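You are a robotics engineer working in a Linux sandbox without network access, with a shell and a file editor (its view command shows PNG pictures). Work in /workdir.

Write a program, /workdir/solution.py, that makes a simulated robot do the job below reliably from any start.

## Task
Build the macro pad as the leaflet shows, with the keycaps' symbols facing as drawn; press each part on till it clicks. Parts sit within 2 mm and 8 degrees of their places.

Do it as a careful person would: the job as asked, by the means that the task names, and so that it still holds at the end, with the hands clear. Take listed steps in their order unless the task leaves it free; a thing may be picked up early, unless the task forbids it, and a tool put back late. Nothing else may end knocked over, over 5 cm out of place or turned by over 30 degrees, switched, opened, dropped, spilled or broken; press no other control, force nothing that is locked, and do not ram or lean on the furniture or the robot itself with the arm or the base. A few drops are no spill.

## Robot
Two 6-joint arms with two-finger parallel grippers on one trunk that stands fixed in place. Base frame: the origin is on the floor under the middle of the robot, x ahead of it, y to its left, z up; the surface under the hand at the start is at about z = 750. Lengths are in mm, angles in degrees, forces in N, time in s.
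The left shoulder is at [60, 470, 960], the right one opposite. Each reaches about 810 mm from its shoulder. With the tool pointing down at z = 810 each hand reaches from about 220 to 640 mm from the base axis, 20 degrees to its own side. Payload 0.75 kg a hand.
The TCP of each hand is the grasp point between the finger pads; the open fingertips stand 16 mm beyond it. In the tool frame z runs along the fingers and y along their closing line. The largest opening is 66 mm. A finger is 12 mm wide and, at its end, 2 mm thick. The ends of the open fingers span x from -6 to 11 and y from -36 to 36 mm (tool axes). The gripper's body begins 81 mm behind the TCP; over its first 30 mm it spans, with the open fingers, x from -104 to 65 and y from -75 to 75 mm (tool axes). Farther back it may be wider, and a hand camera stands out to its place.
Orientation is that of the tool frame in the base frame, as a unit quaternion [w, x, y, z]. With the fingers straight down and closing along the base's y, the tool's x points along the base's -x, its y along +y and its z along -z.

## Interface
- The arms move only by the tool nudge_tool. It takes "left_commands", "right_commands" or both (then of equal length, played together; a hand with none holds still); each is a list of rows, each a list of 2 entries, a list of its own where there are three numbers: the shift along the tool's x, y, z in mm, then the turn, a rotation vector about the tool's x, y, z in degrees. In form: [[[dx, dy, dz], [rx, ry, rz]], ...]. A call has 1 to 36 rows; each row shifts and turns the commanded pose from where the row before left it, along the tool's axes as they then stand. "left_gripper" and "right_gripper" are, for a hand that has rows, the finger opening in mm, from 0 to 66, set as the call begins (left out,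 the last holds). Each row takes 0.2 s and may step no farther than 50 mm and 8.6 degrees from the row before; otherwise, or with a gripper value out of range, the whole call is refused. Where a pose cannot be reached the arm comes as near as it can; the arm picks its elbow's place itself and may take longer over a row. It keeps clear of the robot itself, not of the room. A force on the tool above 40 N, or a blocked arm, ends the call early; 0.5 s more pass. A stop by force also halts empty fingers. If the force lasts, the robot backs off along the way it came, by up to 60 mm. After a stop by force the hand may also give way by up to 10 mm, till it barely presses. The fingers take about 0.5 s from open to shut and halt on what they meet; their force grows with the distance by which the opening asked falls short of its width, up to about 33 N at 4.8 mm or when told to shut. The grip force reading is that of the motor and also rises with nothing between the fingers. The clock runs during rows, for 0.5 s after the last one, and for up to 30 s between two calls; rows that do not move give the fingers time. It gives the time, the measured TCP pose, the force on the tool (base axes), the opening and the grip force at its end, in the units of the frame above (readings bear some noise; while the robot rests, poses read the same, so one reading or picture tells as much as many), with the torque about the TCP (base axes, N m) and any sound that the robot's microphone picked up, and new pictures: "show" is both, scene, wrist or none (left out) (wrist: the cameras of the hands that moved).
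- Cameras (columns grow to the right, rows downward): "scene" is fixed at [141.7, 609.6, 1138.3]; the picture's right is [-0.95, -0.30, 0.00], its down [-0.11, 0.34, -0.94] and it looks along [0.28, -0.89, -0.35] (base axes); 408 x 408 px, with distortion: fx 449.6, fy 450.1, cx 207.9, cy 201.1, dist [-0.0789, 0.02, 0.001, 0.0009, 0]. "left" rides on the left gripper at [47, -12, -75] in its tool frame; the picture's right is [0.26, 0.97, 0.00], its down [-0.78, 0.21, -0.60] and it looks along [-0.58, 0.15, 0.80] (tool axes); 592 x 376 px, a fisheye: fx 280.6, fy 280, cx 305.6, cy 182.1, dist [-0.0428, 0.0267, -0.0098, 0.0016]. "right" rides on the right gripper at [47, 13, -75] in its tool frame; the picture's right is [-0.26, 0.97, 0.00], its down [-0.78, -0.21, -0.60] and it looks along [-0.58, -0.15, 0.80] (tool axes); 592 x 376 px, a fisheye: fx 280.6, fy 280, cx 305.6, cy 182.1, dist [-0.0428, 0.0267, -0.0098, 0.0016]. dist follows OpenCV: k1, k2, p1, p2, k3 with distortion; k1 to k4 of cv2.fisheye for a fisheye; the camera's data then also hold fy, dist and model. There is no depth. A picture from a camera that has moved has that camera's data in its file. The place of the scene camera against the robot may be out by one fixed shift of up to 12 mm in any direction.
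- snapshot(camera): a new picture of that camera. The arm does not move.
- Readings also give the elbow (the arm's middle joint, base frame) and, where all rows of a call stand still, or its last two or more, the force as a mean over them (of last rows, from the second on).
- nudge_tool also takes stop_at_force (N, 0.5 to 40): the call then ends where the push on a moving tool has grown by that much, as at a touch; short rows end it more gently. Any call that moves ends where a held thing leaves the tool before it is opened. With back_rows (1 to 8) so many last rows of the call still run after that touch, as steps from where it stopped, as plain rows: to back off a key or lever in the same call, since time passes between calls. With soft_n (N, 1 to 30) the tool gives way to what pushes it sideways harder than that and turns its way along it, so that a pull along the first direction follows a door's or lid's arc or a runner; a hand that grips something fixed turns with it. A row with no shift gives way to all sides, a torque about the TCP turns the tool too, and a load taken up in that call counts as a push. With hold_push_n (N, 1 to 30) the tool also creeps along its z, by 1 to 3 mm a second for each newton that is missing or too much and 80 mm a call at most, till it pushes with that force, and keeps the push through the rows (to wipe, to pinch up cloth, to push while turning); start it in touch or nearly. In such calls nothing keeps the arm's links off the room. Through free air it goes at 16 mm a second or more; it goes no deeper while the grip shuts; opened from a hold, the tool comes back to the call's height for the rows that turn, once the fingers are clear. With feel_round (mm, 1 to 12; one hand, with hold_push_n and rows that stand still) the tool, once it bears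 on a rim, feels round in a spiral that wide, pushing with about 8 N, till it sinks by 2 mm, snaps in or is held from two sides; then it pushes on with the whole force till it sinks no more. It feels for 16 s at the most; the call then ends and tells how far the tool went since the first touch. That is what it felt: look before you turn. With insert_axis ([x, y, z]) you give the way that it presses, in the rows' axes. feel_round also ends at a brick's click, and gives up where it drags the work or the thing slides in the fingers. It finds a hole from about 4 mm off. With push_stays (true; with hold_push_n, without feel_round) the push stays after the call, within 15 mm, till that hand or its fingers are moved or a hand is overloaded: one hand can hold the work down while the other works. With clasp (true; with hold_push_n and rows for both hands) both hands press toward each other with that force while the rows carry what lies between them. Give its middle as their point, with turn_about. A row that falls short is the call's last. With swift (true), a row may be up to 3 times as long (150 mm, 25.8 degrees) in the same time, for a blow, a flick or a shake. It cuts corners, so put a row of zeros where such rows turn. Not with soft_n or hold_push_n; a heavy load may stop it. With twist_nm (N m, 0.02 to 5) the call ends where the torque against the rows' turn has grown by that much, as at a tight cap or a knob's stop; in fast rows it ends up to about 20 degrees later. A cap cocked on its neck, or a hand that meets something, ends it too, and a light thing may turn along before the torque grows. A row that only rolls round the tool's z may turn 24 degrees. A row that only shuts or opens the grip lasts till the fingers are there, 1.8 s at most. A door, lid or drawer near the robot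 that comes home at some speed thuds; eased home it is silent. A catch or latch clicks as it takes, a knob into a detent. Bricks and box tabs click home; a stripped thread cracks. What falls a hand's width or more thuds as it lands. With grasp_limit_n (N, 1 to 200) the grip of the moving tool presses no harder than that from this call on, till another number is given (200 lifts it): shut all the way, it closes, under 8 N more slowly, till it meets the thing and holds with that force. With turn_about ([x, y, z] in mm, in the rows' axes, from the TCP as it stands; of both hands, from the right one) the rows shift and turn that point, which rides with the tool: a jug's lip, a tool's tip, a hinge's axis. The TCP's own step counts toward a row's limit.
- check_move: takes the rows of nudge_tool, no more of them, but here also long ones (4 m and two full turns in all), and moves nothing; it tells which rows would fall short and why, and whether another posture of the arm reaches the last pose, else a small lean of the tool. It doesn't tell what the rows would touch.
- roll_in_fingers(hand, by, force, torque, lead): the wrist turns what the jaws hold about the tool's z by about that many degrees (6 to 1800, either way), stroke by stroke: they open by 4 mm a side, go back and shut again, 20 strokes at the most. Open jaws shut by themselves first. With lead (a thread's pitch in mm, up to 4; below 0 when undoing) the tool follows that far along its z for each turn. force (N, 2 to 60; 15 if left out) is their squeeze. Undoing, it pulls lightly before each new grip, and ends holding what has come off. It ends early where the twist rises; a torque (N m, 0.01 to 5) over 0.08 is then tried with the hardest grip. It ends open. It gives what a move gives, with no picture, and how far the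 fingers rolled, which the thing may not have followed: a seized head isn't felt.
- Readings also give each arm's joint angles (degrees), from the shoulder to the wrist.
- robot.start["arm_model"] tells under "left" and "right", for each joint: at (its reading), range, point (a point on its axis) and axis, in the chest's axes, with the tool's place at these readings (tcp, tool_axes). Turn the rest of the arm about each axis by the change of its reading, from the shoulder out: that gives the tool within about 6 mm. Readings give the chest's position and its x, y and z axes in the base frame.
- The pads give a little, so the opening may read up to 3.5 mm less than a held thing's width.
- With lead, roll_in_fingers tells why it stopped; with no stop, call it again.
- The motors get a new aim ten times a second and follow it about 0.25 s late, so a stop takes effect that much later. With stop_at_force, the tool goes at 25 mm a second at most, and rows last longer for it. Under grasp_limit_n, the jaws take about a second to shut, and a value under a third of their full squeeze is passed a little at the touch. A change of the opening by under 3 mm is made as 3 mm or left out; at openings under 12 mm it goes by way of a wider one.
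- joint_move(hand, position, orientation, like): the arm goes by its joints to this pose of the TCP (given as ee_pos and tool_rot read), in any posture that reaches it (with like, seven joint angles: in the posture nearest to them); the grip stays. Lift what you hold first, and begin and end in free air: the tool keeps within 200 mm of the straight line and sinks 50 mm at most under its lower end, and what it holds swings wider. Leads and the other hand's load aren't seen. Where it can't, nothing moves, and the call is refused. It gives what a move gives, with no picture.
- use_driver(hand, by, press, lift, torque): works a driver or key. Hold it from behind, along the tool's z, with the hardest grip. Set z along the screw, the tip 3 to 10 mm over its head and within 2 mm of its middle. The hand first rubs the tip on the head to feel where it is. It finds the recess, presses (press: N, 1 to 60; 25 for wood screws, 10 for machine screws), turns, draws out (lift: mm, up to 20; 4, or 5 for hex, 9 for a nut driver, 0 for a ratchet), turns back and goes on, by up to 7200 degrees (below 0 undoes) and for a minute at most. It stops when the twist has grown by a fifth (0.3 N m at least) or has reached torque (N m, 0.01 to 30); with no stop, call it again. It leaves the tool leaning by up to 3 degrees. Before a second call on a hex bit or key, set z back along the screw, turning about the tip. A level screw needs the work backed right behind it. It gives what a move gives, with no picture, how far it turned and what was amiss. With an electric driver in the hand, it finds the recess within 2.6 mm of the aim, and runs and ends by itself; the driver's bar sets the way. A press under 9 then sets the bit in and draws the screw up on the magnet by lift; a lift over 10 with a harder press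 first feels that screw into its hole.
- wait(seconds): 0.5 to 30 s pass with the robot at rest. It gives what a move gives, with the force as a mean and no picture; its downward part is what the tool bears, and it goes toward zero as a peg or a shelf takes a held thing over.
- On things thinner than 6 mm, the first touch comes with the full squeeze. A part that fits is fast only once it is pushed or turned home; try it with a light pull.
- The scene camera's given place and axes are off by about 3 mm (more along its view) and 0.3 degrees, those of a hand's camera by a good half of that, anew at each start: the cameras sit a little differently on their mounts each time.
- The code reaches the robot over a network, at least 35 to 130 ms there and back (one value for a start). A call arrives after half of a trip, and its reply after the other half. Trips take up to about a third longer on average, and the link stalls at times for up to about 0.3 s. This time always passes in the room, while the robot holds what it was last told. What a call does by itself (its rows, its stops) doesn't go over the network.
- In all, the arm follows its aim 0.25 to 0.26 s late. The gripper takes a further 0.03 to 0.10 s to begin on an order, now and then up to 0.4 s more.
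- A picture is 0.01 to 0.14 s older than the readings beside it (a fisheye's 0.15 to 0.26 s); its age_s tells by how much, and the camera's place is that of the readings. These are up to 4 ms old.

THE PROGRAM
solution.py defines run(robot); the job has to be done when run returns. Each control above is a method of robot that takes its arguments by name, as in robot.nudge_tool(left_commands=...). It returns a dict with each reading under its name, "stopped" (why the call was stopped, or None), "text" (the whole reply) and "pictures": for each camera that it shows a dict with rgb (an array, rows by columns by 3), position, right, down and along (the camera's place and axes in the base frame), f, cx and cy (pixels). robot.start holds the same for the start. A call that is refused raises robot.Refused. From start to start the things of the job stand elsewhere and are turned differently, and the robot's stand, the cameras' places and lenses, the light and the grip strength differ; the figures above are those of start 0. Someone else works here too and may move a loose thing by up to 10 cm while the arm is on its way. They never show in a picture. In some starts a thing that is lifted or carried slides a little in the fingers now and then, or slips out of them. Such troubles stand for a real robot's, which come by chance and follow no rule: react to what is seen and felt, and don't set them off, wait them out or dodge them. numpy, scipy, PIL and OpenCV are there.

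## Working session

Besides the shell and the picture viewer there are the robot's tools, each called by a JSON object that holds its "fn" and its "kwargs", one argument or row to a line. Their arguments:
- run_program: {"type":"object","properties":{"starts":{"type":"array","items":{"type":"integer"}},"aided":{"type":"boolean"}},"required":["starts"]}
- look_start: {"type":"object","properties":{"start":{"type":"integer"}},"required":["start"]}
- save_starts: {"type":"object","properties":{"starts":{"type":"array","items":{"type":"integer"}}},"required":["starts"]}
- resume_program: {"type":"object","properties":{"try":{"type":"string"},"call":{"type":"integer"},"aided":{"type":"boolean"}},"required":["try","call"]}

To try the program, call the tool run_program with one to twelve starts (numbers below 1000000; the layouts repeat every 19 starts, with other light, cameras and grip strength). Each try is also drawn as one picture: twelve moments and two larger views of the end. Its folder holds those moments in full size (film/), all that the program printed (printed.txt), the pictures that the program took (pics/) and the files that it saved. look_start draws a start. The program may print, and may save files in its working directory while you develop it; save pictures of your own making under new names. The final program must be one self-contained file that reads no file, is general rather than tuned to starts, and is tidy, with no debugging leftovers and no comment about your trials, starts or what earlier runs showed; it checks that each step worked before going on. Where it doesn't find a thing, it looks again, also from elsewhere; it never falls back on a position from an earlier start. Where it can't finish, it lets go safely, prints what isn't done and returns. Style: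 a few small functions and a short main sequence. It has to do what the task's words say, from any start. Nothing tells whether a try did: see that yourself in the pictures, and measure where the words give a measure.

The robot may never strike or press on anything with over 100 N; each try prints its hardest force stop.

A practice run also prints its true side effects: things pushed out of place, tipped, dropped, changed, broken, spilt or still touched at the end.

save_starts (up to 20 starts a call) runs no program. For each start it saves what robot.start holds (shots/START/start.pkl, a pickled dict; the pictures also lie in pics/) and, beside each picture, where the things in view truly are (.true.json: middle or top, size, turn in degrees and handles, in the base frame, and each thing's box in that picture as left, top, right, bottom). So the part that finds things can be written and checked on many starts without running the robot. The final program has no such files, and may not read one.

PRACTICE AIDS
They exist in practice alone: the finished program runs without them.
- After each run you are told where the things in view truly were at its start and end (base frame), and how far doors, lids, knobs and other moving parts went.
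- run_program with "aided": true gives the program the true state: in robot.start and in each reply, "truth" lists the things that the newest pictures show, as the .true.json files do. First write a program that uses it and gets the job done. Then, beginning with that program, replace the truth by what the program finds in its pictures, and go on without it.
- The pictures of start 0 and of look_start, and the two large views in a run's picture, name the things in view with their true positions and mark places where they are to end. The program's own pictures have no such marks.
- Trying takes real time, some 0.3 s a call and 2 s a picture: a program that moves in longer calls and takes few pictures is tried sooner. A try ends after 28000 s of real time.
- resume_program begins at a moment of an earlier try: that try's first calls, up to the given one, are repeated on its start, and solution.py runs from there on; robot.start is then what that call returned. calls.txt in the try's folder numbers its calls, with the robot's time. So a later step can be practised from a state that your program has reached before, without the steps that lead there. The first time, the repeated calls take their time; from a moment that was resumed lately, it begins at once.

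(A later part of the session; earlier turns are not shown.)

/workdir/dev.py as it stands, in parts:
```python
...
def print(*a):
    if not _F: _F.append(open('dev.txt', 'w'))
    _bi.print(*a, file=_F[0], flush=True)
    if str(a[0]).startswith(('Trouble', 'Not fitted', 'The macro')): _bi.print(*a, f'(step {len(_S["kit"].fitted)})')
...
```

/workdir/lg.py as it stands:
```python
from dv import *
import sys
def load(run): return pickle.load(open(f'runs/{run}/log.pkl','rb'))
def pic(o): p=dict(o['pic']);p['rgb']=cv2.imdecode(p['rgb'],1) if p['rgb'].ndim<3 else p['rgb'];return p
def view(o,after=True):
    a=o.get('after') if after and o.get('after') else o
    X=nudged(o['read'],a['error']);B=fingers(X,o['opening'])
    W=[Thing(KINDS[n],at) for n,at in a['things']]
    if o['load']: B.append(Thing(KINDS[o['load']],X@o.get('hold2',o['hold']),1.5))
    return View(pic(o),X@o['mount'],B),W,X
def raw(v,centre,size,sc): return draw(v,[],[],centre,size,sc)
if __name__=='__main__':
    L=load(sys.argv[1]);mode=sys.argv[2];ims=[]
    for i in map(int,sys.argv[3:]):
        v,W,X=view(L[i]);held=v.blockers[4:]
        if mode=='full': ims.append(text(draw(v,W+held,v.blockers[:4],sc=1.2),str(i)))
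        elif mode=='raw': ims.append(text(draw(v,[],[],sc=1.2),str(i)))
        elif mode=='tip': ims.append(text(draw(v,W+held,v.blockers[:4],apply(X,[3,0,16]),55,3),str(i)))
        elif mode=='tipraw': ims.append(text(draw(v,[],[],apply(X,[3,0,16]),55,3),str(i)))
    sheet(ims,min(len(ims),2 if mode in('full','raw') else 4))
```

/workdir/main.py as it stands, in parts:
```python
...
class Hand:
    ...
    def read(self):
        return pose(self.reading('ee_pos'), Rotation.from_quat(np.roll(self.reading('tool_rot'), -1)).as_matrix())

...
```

View /workdir/v/m.png

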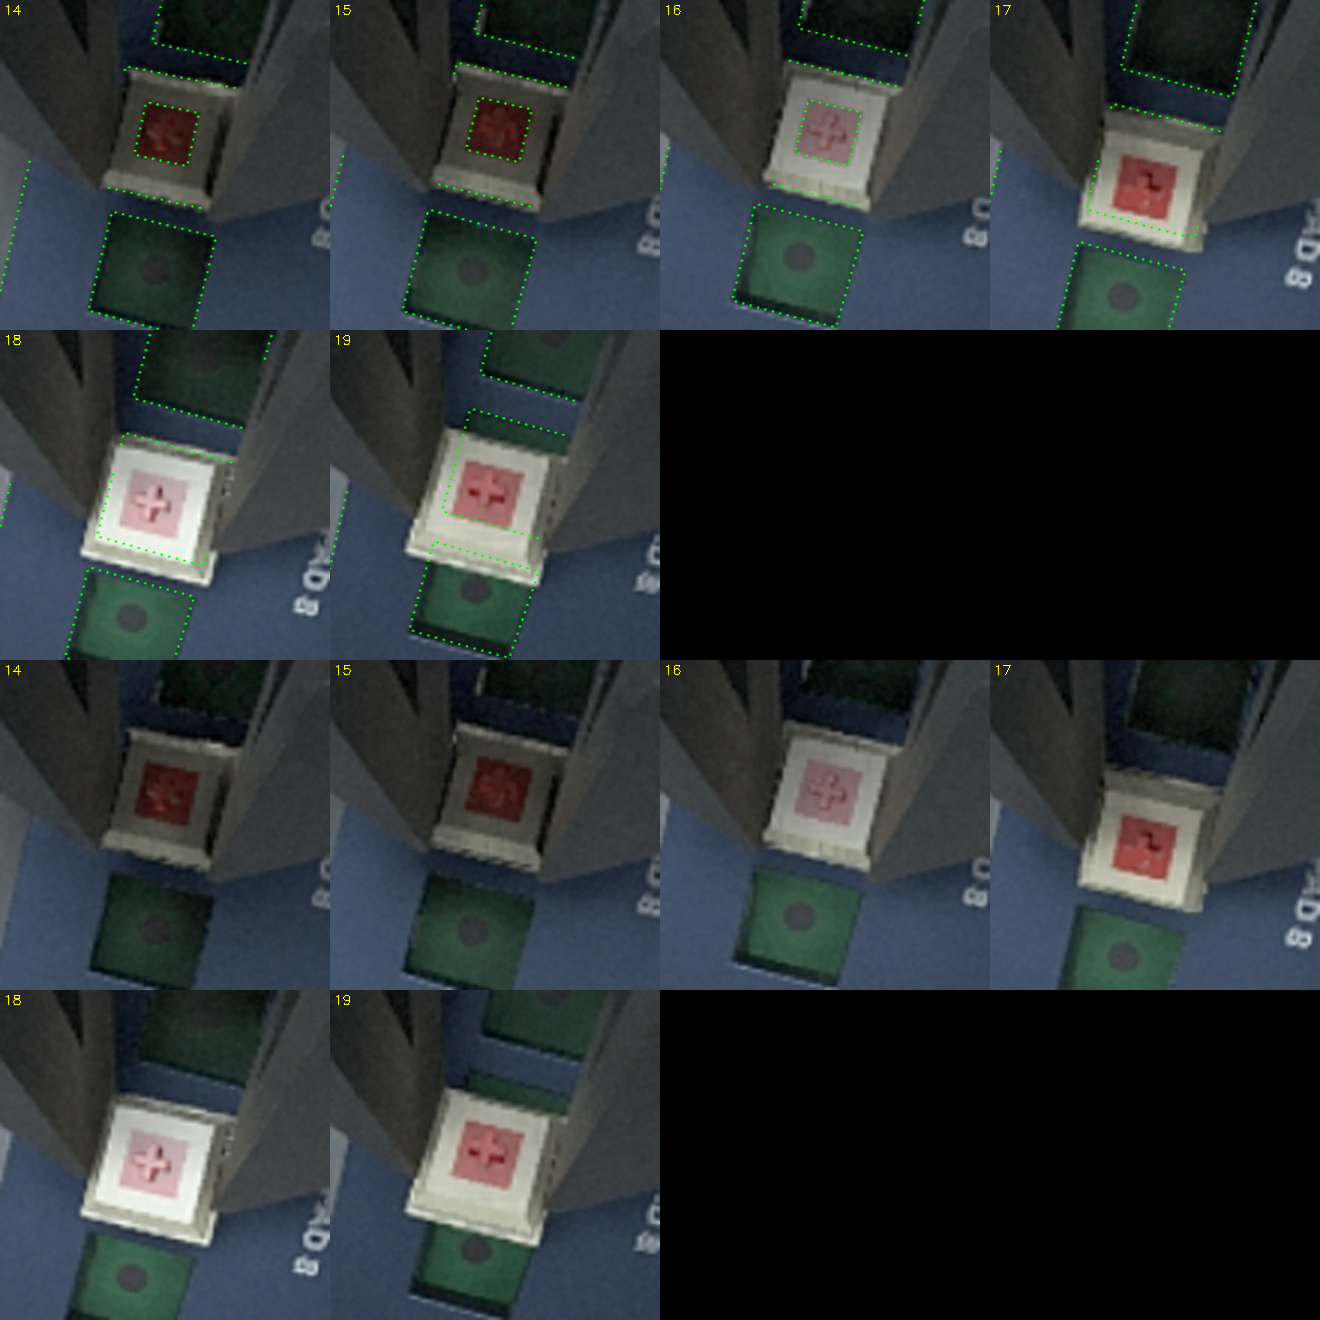

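```bash
cd /workdir && cat > t61.py <<'EOF'
# one line per insertion
import re,sys,glob
def nums(s): return [float(x) for x in re.findall(r'-?\d+\.?\d*',s)]
for run in sys.argv[1:]:
  for f in sorted(glob.glob(f'runs/{run}_*/dev.txt')):
    L=open(f).read().split('\n');side='?'
    for i,l in enumerate(L):
        if l.startswith('  GRIP'): side=l.split()[1][0]
        if l.startswith('  PUSH') and ' feel ' in l:
            name=l.split(' feel')[0].split(None,2)[2]
            h=[x for x in L[:i] if x.startswith('     hold')][-1];pre=nums(h.split('[')[1].split(']')[0]);tip=nums(h.split('tip')[1].split(']')[0])
            post=nums(l.split('[')[1].split(']')[0]);dt=nums(l.split('dt')[1])[0]
            j=i+1
            while j<len(L) and not L[j].startswith(('=====','Trouble','Not fit','The macro','SLIDE')): j+=1
            blk=L[i:j];how='feel' if 'True' in l else 'press%d'%sum(x.startswith('  PUSH') for x in blk[1:]) if any('PUSH' in x and 'True' in x for x in blk) else 'top' if any('TOP' in x and 'True' in x for x in blk) else 'FAIL'
            w=1 if side=='l' else -1
            print(f.split('/')[1][:3],f.split('start')[1].split('/')[0].ljust(5),side,name[:6].ljust(6),f'off {pre[0]:4.1f} {pre[1]*w:4.1f} tilt {pre[3]*w:5.1f} {pre[4]:4.1f} {pre[5]:4.1f} tip {tip[1]*w:4.1f} {tip[2]:4.1f} -> {post[0]:4.1f} {post[1]*w:4.1f} {post[2]:4.1f} tilt {post[3]*w:5.1f} {post[4]:4.1f} dt {dt:2.0f}',how)
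EOF
python t61.py 032 035 037
```

```text
032 25    r displa off -0.2 -0.7 tilt   0.0  3.3  0.6 tip -0.1 10.5 -> -5.4 -4.1  2.0 tilt  -1.6  0.4 dt 18 press3
032 25    r small  off  0.3  0.4 tilt  10.1  1.4  0.2 tip -3.2  5.2 ->  2.3 -2.8 -5.8 tilt   7.7  1.2 dt  4 feel
032 25    r large  off -0.5 -0.3 tilt   2.9 -6.7 -0.1 tip -1.8  4.9 ->  2.3 -2.2 -4.8 tilt   1.6 -7.1 dt  4 feel
032 25    l switch off -0.2  0.1 tilt  -1.1 -0.8  0.3 tip -0.6 10.4 ->  0.5 -1.4 -0.8 tilt  -3.0 -1.6 dt  5 feel
032 32    r displa off -0.3  0.3 tilt  -0.7  1.3  0.7 tip -1.3 10.9 -> -0.4 -0.1 -0.3 tilt  -2.6  1.2 dt 14 feel
032 32    r small  off  0.3 -0.1 tilt  -2.3  1.6  0.0 tip -0.6  4.2 ->  1.2 -1.0 -0.1 tilt  -4.0  0.3 dt  8 feel
032 32    r large  off -0.2  0.4 tilt  -3.8  0.3  0.1 tip -1.1  5.2 ->  0.7 -0.9 -1.5 tilt  -5.4 -1.7 dt 10 feel
032 32    l switch off -0.3 -0.4 tilt  -1.0  1.4  0.9 tip  0.1 10.3 -> -0.3  0.0  0.7 tilt  -1.4  1.7 dt  3 feel
032 35    l displa off -0.3  0.3 tilt  -4.6  4.1  0.4 tip -0.4  9.5 -> -0.9 -1.6  1.2 tilt  -6.8  2.9 dt 12 feel
032 35    l large  off  0.4  0.0 tilt  -0.4  1.0 -0.2 tip  0.9  2.8 ->  0.7 -4.9 -3.4 tilt  -2.3  0.4 dt  4 feel
032 35    l switch off -0.2  0.0 tilt   0.8 -0.0  0.2 tip -1.0 10.8 ->  0.1 -0.4 -0.8 tilt  -0.2 -0.3 dt  4 feel
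032 39    r displa off -0.4 -0.6 tilt  -0.2  2.9  0.7 tip -2.5 10.0 -> -0.6 -1.4  0.0 tilt  -1.6  1.8 dt 11 feel
032 39    r small  off -0.0 -0.1 tilt  -1.3 -1.0  0.2 tip -2.3  3.8 ->  1.9 -3.4 -4.6 tilt  -3.1 -2.1 dt 10 feel
032 39    l large  off  0.7 -1.0 tilt  -3.6 -4.0 -0.1 tip  0.8  2.7 ->  4.0 -5.2 -2.9 tilt  -6.3 -5.8 dt  6 feel
032 39    l switch off -0.4 -0.2 tilt  -0.8 -0.2 -1.4 tip -2.1 10.9 ->  0.5 -0.9 -0.7 tilt  -2.4 -0.1 dt  5 feel
037 1007  r switch off -0.2  0.5 tilt  -4.4  1.2 -0.0 tip -0.9 10.6 ->  0.2 -1.4 -0.7 tilt  -5.6  1.0 dt  3 feel
037 1007  l switch off -0.3  0.2 tilt   3.0 -3.0  1.4 tip -1.3 10.5 ->  0.7 -1.9 -0.6 tilt   1.0 -4.0 dt  7 feel
037 1012  r switch off  0.1  0.1 tilt  -2.6 -2.0  0.2 tip -0.4 10.5 ->  0.4 -0.8  1.0 tilt  -3.0 -1.8 dt  2 feel
037 1013  r switch off -0.0  0.1 tilt  -1.5 -0.6 -1.7 tip -1.8 10.9 ->  0.7 -1.7  1.2 tilt  -2.7 -1.4 dt  5 feel
037 1013  r switch off  0.2  0.7 tilt  -2.1  2.7 -0.2 tip -2.0 10.9 ->  0.0 -1.5 -1.1 tilt  -3.6  2.2 dt  6 feel
037 1015  l switch off  0.5 -0.0 tilt  -0.0 -2.6 -2.9 tip -1.0 11.8 ->  0.3 -1.4 -1.8 tilt  -1.1 -2.6 dt  3 feel
037 2000  l switch off -0.3 -0.4 tilt  -5.6 -3.9  0.7 tip -1.8 10.5 ->  1.2 -2.3 -0.5 tilt  -7.2 -4.1 dt  3 feel
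037 2002  l switch off  0.1 -0.4 tilt   0.0 -0.1 -0.6 tip -0.8 10.9 ->  0.1 -0.0  0.2 tilt  -1.0  0.1 dt  4 feel
037 2013  l switch off -0.6 -0.4 tilt   0.7 -0.7  0.5 tip -1.6 10.6 -> -0.1 -0.4 -0.7 tilt  -1.3 -0.8 dt 12 feel
037 2014  l switch off -0.5 -0.7 tilt  -5.1 -1.9  1.2 tip  0.3 10.4 -> -1.4 -0.0  1.6 tilt  -7.7 -3.6 dt 18 FAIL
037 2014  l switch off -0.6 -0.4 tilt  -1.9  0.8 -1.0 tip -1.4 10.6 -> -0.6 -1.3 -1.2 tilt  -4.2  0.4 dt 19 feel
```

```bash
cd /workdir && grep -vE "sight#|mount" runs/037_start1015/dev.txt | cut -c1-215 | grep -vE "^  (TOP|RELAX|SQUEEZE)" | sed -n 1,140p
```

```text
PLAN [('switch', (6, 13.975)), ('switch', (-37, -5.075000000000003))]
SURVEY [('pad', 395, -37, -1), ('board', 375, -37, -1), ('red key', 385, -248, -1), ('purple ', 385, -199, -2), ('green k', 445, -249, -1), ('white k', 386, -151, -1), ('switch', 436, 73, -1), ('blue ke', 326, -150,
===== 0 switch [437.  177.9 767.4] tilt 0 yaw 1 c38 FIT left tilt 30 stretch 420 roll 81 at [437. 184. 784.] open 24 cost 41 crowd 0
  look#16 c40 t=83 [0.84, 0.94] err [ 0.8  2.  -0.3  0.  -1.9  0.3] switch [437.2 177.8 758.5] -0.2 tip [-3.6 -2.1 73.4]
  look#17 c42 t=86 [0.8, 0.92] err [ 0.8  2.1 -0.6  0.6 -2.1  0.3] switch [437.3 178.  758.5] -0.5 tip [-0.1 -4.4 28.1]
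     settle 4 [-0.31 -0.25 -0.37] lag [ 0.7  5.2 -4.9]
  look#18 c47 t=90 [0.77, 0.86] err [ 1.   2.7 -0.4  0.5 -2.1  0.2] switch [437.3 178.  758.5] 0.3 tip [ 0.3 -0.2 10.7]
  GRIP left 14.4 12.6 moved [ 0.   1.  -1.2] tip [-0.   -0.16 10.73] key switch [435.0, 176.0, 769.0] yaw -90.0 tilt 5
  look#19 c51 t=96 [0.74, 0.95] err [ 1.4  2.5 -0.3  0.9 -1.9  0. ] switch [437.2 178.2 758.5] -0.5 tip [-3.6  0.3 14.5]
     settle 15 [-0.13 -0.47  0.61] lag [ 1.3 -0.2  0.1]
  look#20 c67 t=108 [0.75, 0.9] err [ 0.9  2.4 -0.6  0.7 -2.   0.2] switch [437.2 178.3 758.5] -0.2 tip [-0.2 -0.7 10.3]
     settle 4 [0.14 0.06 0.24] lag [ 1.5 -0.1  1.2]
  look#21 c72 t=112 [0.77, 0.83] err [ 0.8  2.4 -1.5  0.6 -2.   0.2] switch [437.2 178.4 758.5] 0.6 tip [-0.2 -1.3 10.5]
  GRIP left 13.3 14.2 moved [ 0.  -0.7 -0.1] tip [-0.   -1.27 10.46] key switch [435.0, 176.0, 768.0] yaw -90.0 tilt 0
DROP [418.  73. 843.]
Trouble: dropped on purpose
RECOVER 1 c76
HUNT switch
  orient#39 c117 [0.88] err [-1.2 -0.6  1.  -0.9 -1.6  0.3] roll 108 109.5
  INSPECT#39 c117 t=200 [0.88] [418.  65. 765.] score 0.99 switch [417.4  64.  765.7] tilt 32 yaw -0 | key switch [416.0, 62.0, 766.0] yaw -88.0 tilt 32
SURVEY [('pad', 395, -37, -1), ('board', 374, -37, 0), ('red key', 385, -249, -1), ('purple ', 385, -199, 0), ('blue ke', 326, -150, 0), ('yellow ', 325, -199, 0), ('green k', 445, -249, 0), ('switch', 436, 73, 0), 
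===== 0 switch [417.4  64.  765.7] tilt 32 yaw -0 c117 TURN left tilt 0 stretch 543 roll 49 at [421.  64. 779.] open 25 cost 45 crowd 0
  orient#40 c119 [0.88] err [-3.6 -4.5  0.2 -1.9 -1.9 -0.6] roll 49 48.6
  look#41 c121 t=210 [0.88, 0.93] err [-3.4 -4.6  0.5 -1.9 -1.7 -0.5] switch [412.6  64.  758.2] 0.1 tip [ 7.3 -2.9 42.5]
  look#42 c123 t=212 [0.77, 0.87] err [-4.1 -4.9  0.2 -1.8 -2.7 -0.6] switch [412.6  63.8 758.1] -0.4 tip [ 6.4 -0.  21.2]
     settle 3 [ 0.05  0.16 -0.61] lag [ 3.5  1.2 -1.4]
  look#43 c127 t=216 [0.86, 0.93] err [-3.7 -4.8  0.2 -1.7 -2.2 -0.6] switch [412.4  63.9 758.2] -0.1 tip [10.1  0.1  5.3]
  GRIP left 14.8 13.1 moved [ 2.3 -0.2  0.3] tip [5.71 0.12 9.88] key switch [417.0, 61.0, 766.0] yaw -89.0 tilt 33
SET DOWN c128
   put left tilt -0 stretch 470 roll -106 at [302.  67. 780.] switch [305.4  67.5 765.8] tilt 32 yaw -167
  orient#44 c131 [0.76] err [-4.1 -4.5  0.9 -2.  -1.2 -0.6] roll -108 -107.8
     settle 4 [-0.29  0.38 -0.34] lag [ 0.5  5.6 -4.5]
  orient#46 c142 [0.83] err [-1.9 -0.6  1.9 -0.6 -2.   0.2] roll 106 110.5
  INSPECT#46 c142 t=250 [0.83] [305.  68. 766.] score 1.0 switch [307.3  67.2 765.9] tilt 34 yaw -164 | key switch [306.0, 64.0, 766.0] yaw 105.0 tilt 32
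===== 0 switch [307.3  67.2 765.9] tilt 34 yaw -164 c142 FIT left tilt -4 stretch 462 roll 78 at [303.  67. 783.] open 24 cost 81 crowd 0
  orient#47 c144 [0.8] err [-4.5 -5.1  1.5 -2.1 -1.  -0.8] roll 76 76.2
  look#48 c146 t=258 [0.79, 0.96] err [-5.  -5.3  2.  -2.1 -0.9 -0.8] switch [312.4  68.7 758.5] -75.5 tip [-5.  -4.4 45.8]
  look#49 c148 t=260 [0.76, 0.99] err [-5.  -5.6  1.9 -1.8 -0.4 -0.9] switch [311.9  68.7 758.3] -75.4 tip [-6.5  0.7 23.6]
     settle 19 [-0.33  0.13 -0.2 ] lag [ 0.5 -0.5  1.2]
  look#50 c168 t=277 [0.81, 0.95] err [-5.2 -5.6  2.7 -1.6 -0.2 -0.8] switch [312.2  69.  758.2] -74.5 tip [-6.3 -2.1  9.4]
     settle 9 [0.32 0.18 0.48] lag [ 0.5  2.8 -0.8]
  look#51 c178 t=285 [0.65, 0.93] err [-5.2 -5.8  2.3 -1.1  0.4 -0.9] switch [311.7  69.3 758.2] -74.2 tip [-6.1 -2.2  7.5]
  GRIP left 14.8 12.4 moved [-0.2  0.6 -0.6] tip [-0.01 -1.75  9.75] key switch [306.0, 65.0, 766.0] yaw 105.0 tilt 32
  look#52 c182 t=290 [0.6, 0.97] err [-4.7 -5.9  2.1 -0.8  0.3 -0.5] switch [311.5  69.8 758.2] -76.0 tip [-9.9  1.7 12.4]
     settle 7 [-0.65 -0.1  -0.73] lag [-2.6  2.6 -3.9]
  look#53 c190 t=297 [0.67, 0.92] err [-5.  -6.   2.5 -0.9  0.1 -0.5] switch [311.8  70.1 758.2] -75.3 tip [-6.3 -2.3 10.3]
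  GRIP left 13.3 14.7 moved [-0.2  0.  -0.4] tip [ 0.03 -0.49 12.27] key switch [306.0, 65.0, 766.0] yaw 103.0 tilt 33
  look#54 c194 t=307 [0.87, 0.98] err [-3.2 -2.3  2.2 -1.3 -1.2  0.2] pad [394.9 -37.5 775.1] -0.5 tip 
     hold 0.95 [-1.5 -1.2 43.   0.4 -1.7 -3.1] tip [ 0.3 -1.  12.2] open 13.3 tool [ 0.8  0.9 -0.2] key switch [399.0, -27.0, 822.0] yaw 178.0 tilt 2
  look#55 c196 t=309 [0.92, 0.99] err [-3.4 -2.5  2.2 -1.2 -1.4  0.3] pad [394.9 -37.5 775.1] -0.5 tip 
     hold 0.88 [-0.9 -2.  21.1 -0.4 -2.9 -3.1] tip [ 0.3 -1.  12.1] open 13.3 tool [-0.1 -0.  -0.2] key switch [400.0, -28.0, 800.0] yaw 178.0 tilt 3
     settle 17 [-0.46  0.44 -0.42] lag [-0.4  0.  -0.9]
  look#56 c214 t=324 [0.88, 0.92] err [-3.4 -2.2  1.8 -1.3 -1.5  0.4] pad [394.9 -37.5 775.1] -0.5 tip 
     hold 0.84 [ 0.5 -0.   7.8 -0.  -2.6 -2.9] tip [ 0.3 -1.  11.8] open 13.3 tool [0.1 0.2 0.2] key switch [401.0, -26.0, 786.0] yaw 178.0 tilt 2
   TEXT the left tool went since the first touch: [-0.2, -0.5, -3.6]
   TEXT heard: snap
   TEXT stopped in row 3 (left hand): it sank and bears again, or is held from two sides; the commanded pose is now the measured one
  PUSH c216 switch feel [ 0.3 -1.4 -1.8 -1.1 -2.6 -3.2] [-5.5, 6.5, -0.6] 12.9 dt 3.3 clicked True
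===== 1 switch [377.  178.4 767.2] tilt 0 yaw -1 c218 FIT left tilt 30 stretch 369 roll 75 at [377. 184. 783.] open 24 cost 40 crowd 0
  look#57 c221 t=337 [0.9, 0.98] err [ 0.7  2.1 -0.3  0.3 -1.9  0.2] switch [377.1 178.2 758.3] -0.5 tip [-0.4 -2.6 71.4]
  look#58 c223 t=339 [0.74, 0.99] err [ 0.6  2.5 -0.5  1.3 -1.8  0.1] switch [377.  178.4 758.3] -0.6 tip [ 1.3 -4.1 31.9]
     settle 7 [-0.33 -0.91  0.26] lag [-3.3  4.  -5. ]
  look#59 c231 t=346 [0.71, 0.89] err [ 0.4  3.3 -1.7  1.7 -1.7  0.1] switch [377.1 178.5 758.3] 0.0 tip [-0.1  0.8  8.9]
     settle 22 [ 1.46 -0.46  1.1 ] lag [1.6 1.1 1.8]
  look#60 c254 t=364 [0.8, 0.99] err [ 0.3  3.4 -2.   0.2 -1.7  0. ] switch [377.1 178.2 758.3] -0.3 tip [-1.4 -0.7  9.3]
     settle 3 [-0.2   0.46 -0.22] lag [1.7 1.7 1.4]
  look#61 c258 t=367 [0.79, 0.87] err [ 0.2  3.1 -0.8  0.1 -1.7  0.1] switch [376.9 178.1 758.3] 0.7 tip [ 0.5 -1.8 12. ]
     settle 17 [-0.15 -0.27  0.6 ] lag [-2.1  4.1 -3.7]
  GRIP left 14.8 13.7 moved [-0.2  0.5 -0.5] tip [-0.01 -0.73  9.79] key switch [375.0, 176.0, 769.0] yaw -90.0 tilt 3
  look#62 c279 t=386 [0.76, 0.93] err [ 0.2  3.1 -1.1  0.9 -2.   0.2] switch [377.  178.7 758.3] -0.4 tip [-1.4 -2.3 19.7]
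     settle 11 [-0.16  0.16  0.77] lag [-2.   3.  -3.9]
  look#63 c291 t=395 [0.79, 0.88] err [ 0.   3.4 -1.8  0.9 -1.9  0.2] switch [377.  178.8 758.3] -0.2 tip [-0.  -0.9  9.8]
     settle 13 [ 0.31 -0.08  0.76] lag [1.2 1.2 1.5]
  look#64 c305 t=406 [0.81, 0.9] err [ 0.2  3.4 -2.1  0.4 -1.9  0.2] switch [377.1 178.7 758.3] -0.0 tip [-0.2 -0.9 10.6]
  GRIP left 12.9 14.2 moved [ 0.1 -0.6  0.3] tip [ 0.01 -0.94 10.57] key switch [375.0, 176.0, 768.0] yaw -90.0 tilt 0
DROP [364.  31. 828.]
Trouble: dropped on purpose
RECOVER 1 c309
HUNT switch
  orient#82 c351 [0.86] err [-3.5 -1.4  2.  -1.3 -2.1  0.1] roll 118 120.8
  INSPECT#82 c351 t=496 [0.86] [324.  20. 765.] score 0.82 switch [320.7  16.7 764.6] tilt 98 yaw -138 | key switch [322.0, 15.0, 766.0] yaw -141.0 tilt 73
SURVEY [('pad', 395, -37, 0), ('board', 375, -37, 0), ('red key', 385, -248, -1), ('green k', 445, -249, -1), ('switch', 436, 72, -1), ('orange ', 446, -151, -1), ('yellow ', 325, -199, 0), ('blue ke', 326, -150, 0)
===== 1 switch [320.7  16.7 764.6] tilt 98 yaw -138 c352 TURN right tilt -25 stretch 473 roll -44 at [319.  15. 778.] open 25 cost 90 crowd 0
  orient#83 c354 [0.85] err [ 8.4 -5.8 -5.1 -1.8  0.8 -2.7] roll -44 42.4
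  look#84 c356 t=509 [0.78, 0.78] err [ 8.7 -6.2 -1.7 -1.9  1.2 -2.6] switch [317.8  14.1 765.9] -136.2 tip [10.8  4.2 37.7]
  look#85 c358 t=512 [0.51, 0.69] err [ 8.7 -6.2 -1.9 -1.9  1.2 -2.6] switch [318.4  14.8 765.8] -136.4 tip [10.1  4.8 13.2]
     settle 23 [ 2.82 -1.38  0.76] lag [ 35.9 -25.   -6. ]
  look#86 c382 t=531 [0.68, 0.73] err [ 8.4 -6.  -4.5 -1.1  2.  -2.2] switch [316.2  13.5 765.6] -156.9 tip [10.  12.2 -2.6]
     settle 22 [-1.3  -0.24 -0.3 ] lag [-4.3  2.5 -3.8]
  look#87 c405 t=550 [0.65, 0.76] err [ 8.6 -6.7 -4.2 -1.6  1.7 -2.3] switch [320.4   9.3 765.4] -170.3 tip [ 8.4 12.9 -0.8]
     settle 20 [ 0.31  0.29 -0.07] lag [-3.4  1.9 -4.7]
  look#88 c426 t=567 [0.65, 0.78] err [ 7.8 -6.3 -4.2 -1.3  1.5 -1.7] switch [321.9   7.7 765.3] -171.6 tip [ 8.4 10.9 -1.3]
     settle 22 [-0.71  0.64 -0.95] lag [-1.4  5.4  0.6]
  GRIP right 14.8 12.0 moved [0.8 1.1 1.4] tip [-1.06  0.04 14.54] key switch [329.0, 8.0, 766.0] yaw -144.0 tilt 73
SET DOWN c449
   put right tilt -40 stretch 305 roll -146 at [ 300. -113.  779.] switch [ 304.  -108.3  765.2] tilt 79 yaw 58
  orient#89 c452 [0.28] err [ 8.4 -5.8 -5.1 -1.8  0.8 -2.7] roll -144 123.3
     settle 3 [-0.18  1.92  0.32] lag [-2.5  1.1 -4.7]
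  orient#91 c462 [0.55] err [ 6.2  1.8 -2.5 -1.4  6.2 -0.9] roll -89 98.8
  INSPECT#91 c462 t=612 [0.55] [ 304. -108.  765.] score 0.82 switch [314.4 -98.3 764.6] tilt 94 yaw -151 | key switch [314.0, -102.0, 765.0] yaw 43.0 tilt 105
===== 1 switch [314.4 -98.3 764.6] tilt 94 yaw -151 c462 TURN right tilt 0 stretch 454 roll -13 at [317. -96. 778.] open 25 cost 56 crowd 0.1
  orient#92 c464 [0.65] err [ 3.1 -3.2 -2.5 -2.3  1.7 -1.9] roll -11 11.5
  look#93 c466 t=622 [0.59, 0.77] err [ 3.4 -3.7 -2.8 -2.4  2.  -1.9] switch [ 306.3 -104.9  765.5] -137.6 tip [11.3  9.7 33.4]
  look#94 c468 t=624 [0.61, 0.93] err [ 3.5 -3.9 -3.1 -2.8  2.5 -1.8] switch [ 306.  -104.9  765.7] -141.8 tip [11.2  4.5 13.1]
     settle 8 [-0.54 -0.74  0.78] lag [ 1.   1.9 -1.8]
  look#95 c477 t=632 [0.51, 0.88] err [ 3.5 -3.9 -3.2 -2.8  2.5 -1.8] switch [ 305.9 -104.9  765.9] -130.4 tip [10.5  9.9 -5.4]
  GRIP right 14.8 15.5 moved [0.8 0.1 0.3] tip [ 3.2  0.  15.1] key switch [315.0, -102.0, 766.0] yaw 46.0 tilt 105
SET DOWN c478
   put right tilt -40 stretch 307 roll -146 at [ 301. -112.  778.] switch [ 304.  -108.3  765.5] tilt 56 yaw 45
  orient#96 c482 [0.19] err [ 3.1 -3.2 -2.5 -2.3  1.7 -1.9] roll -147 133.7
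Not fitted: 1
cpu 64
```

```bash
cd /workdir && python lg.py 037_start1015 full 82 83 85 86 89 93
```

```text
(no output)
```

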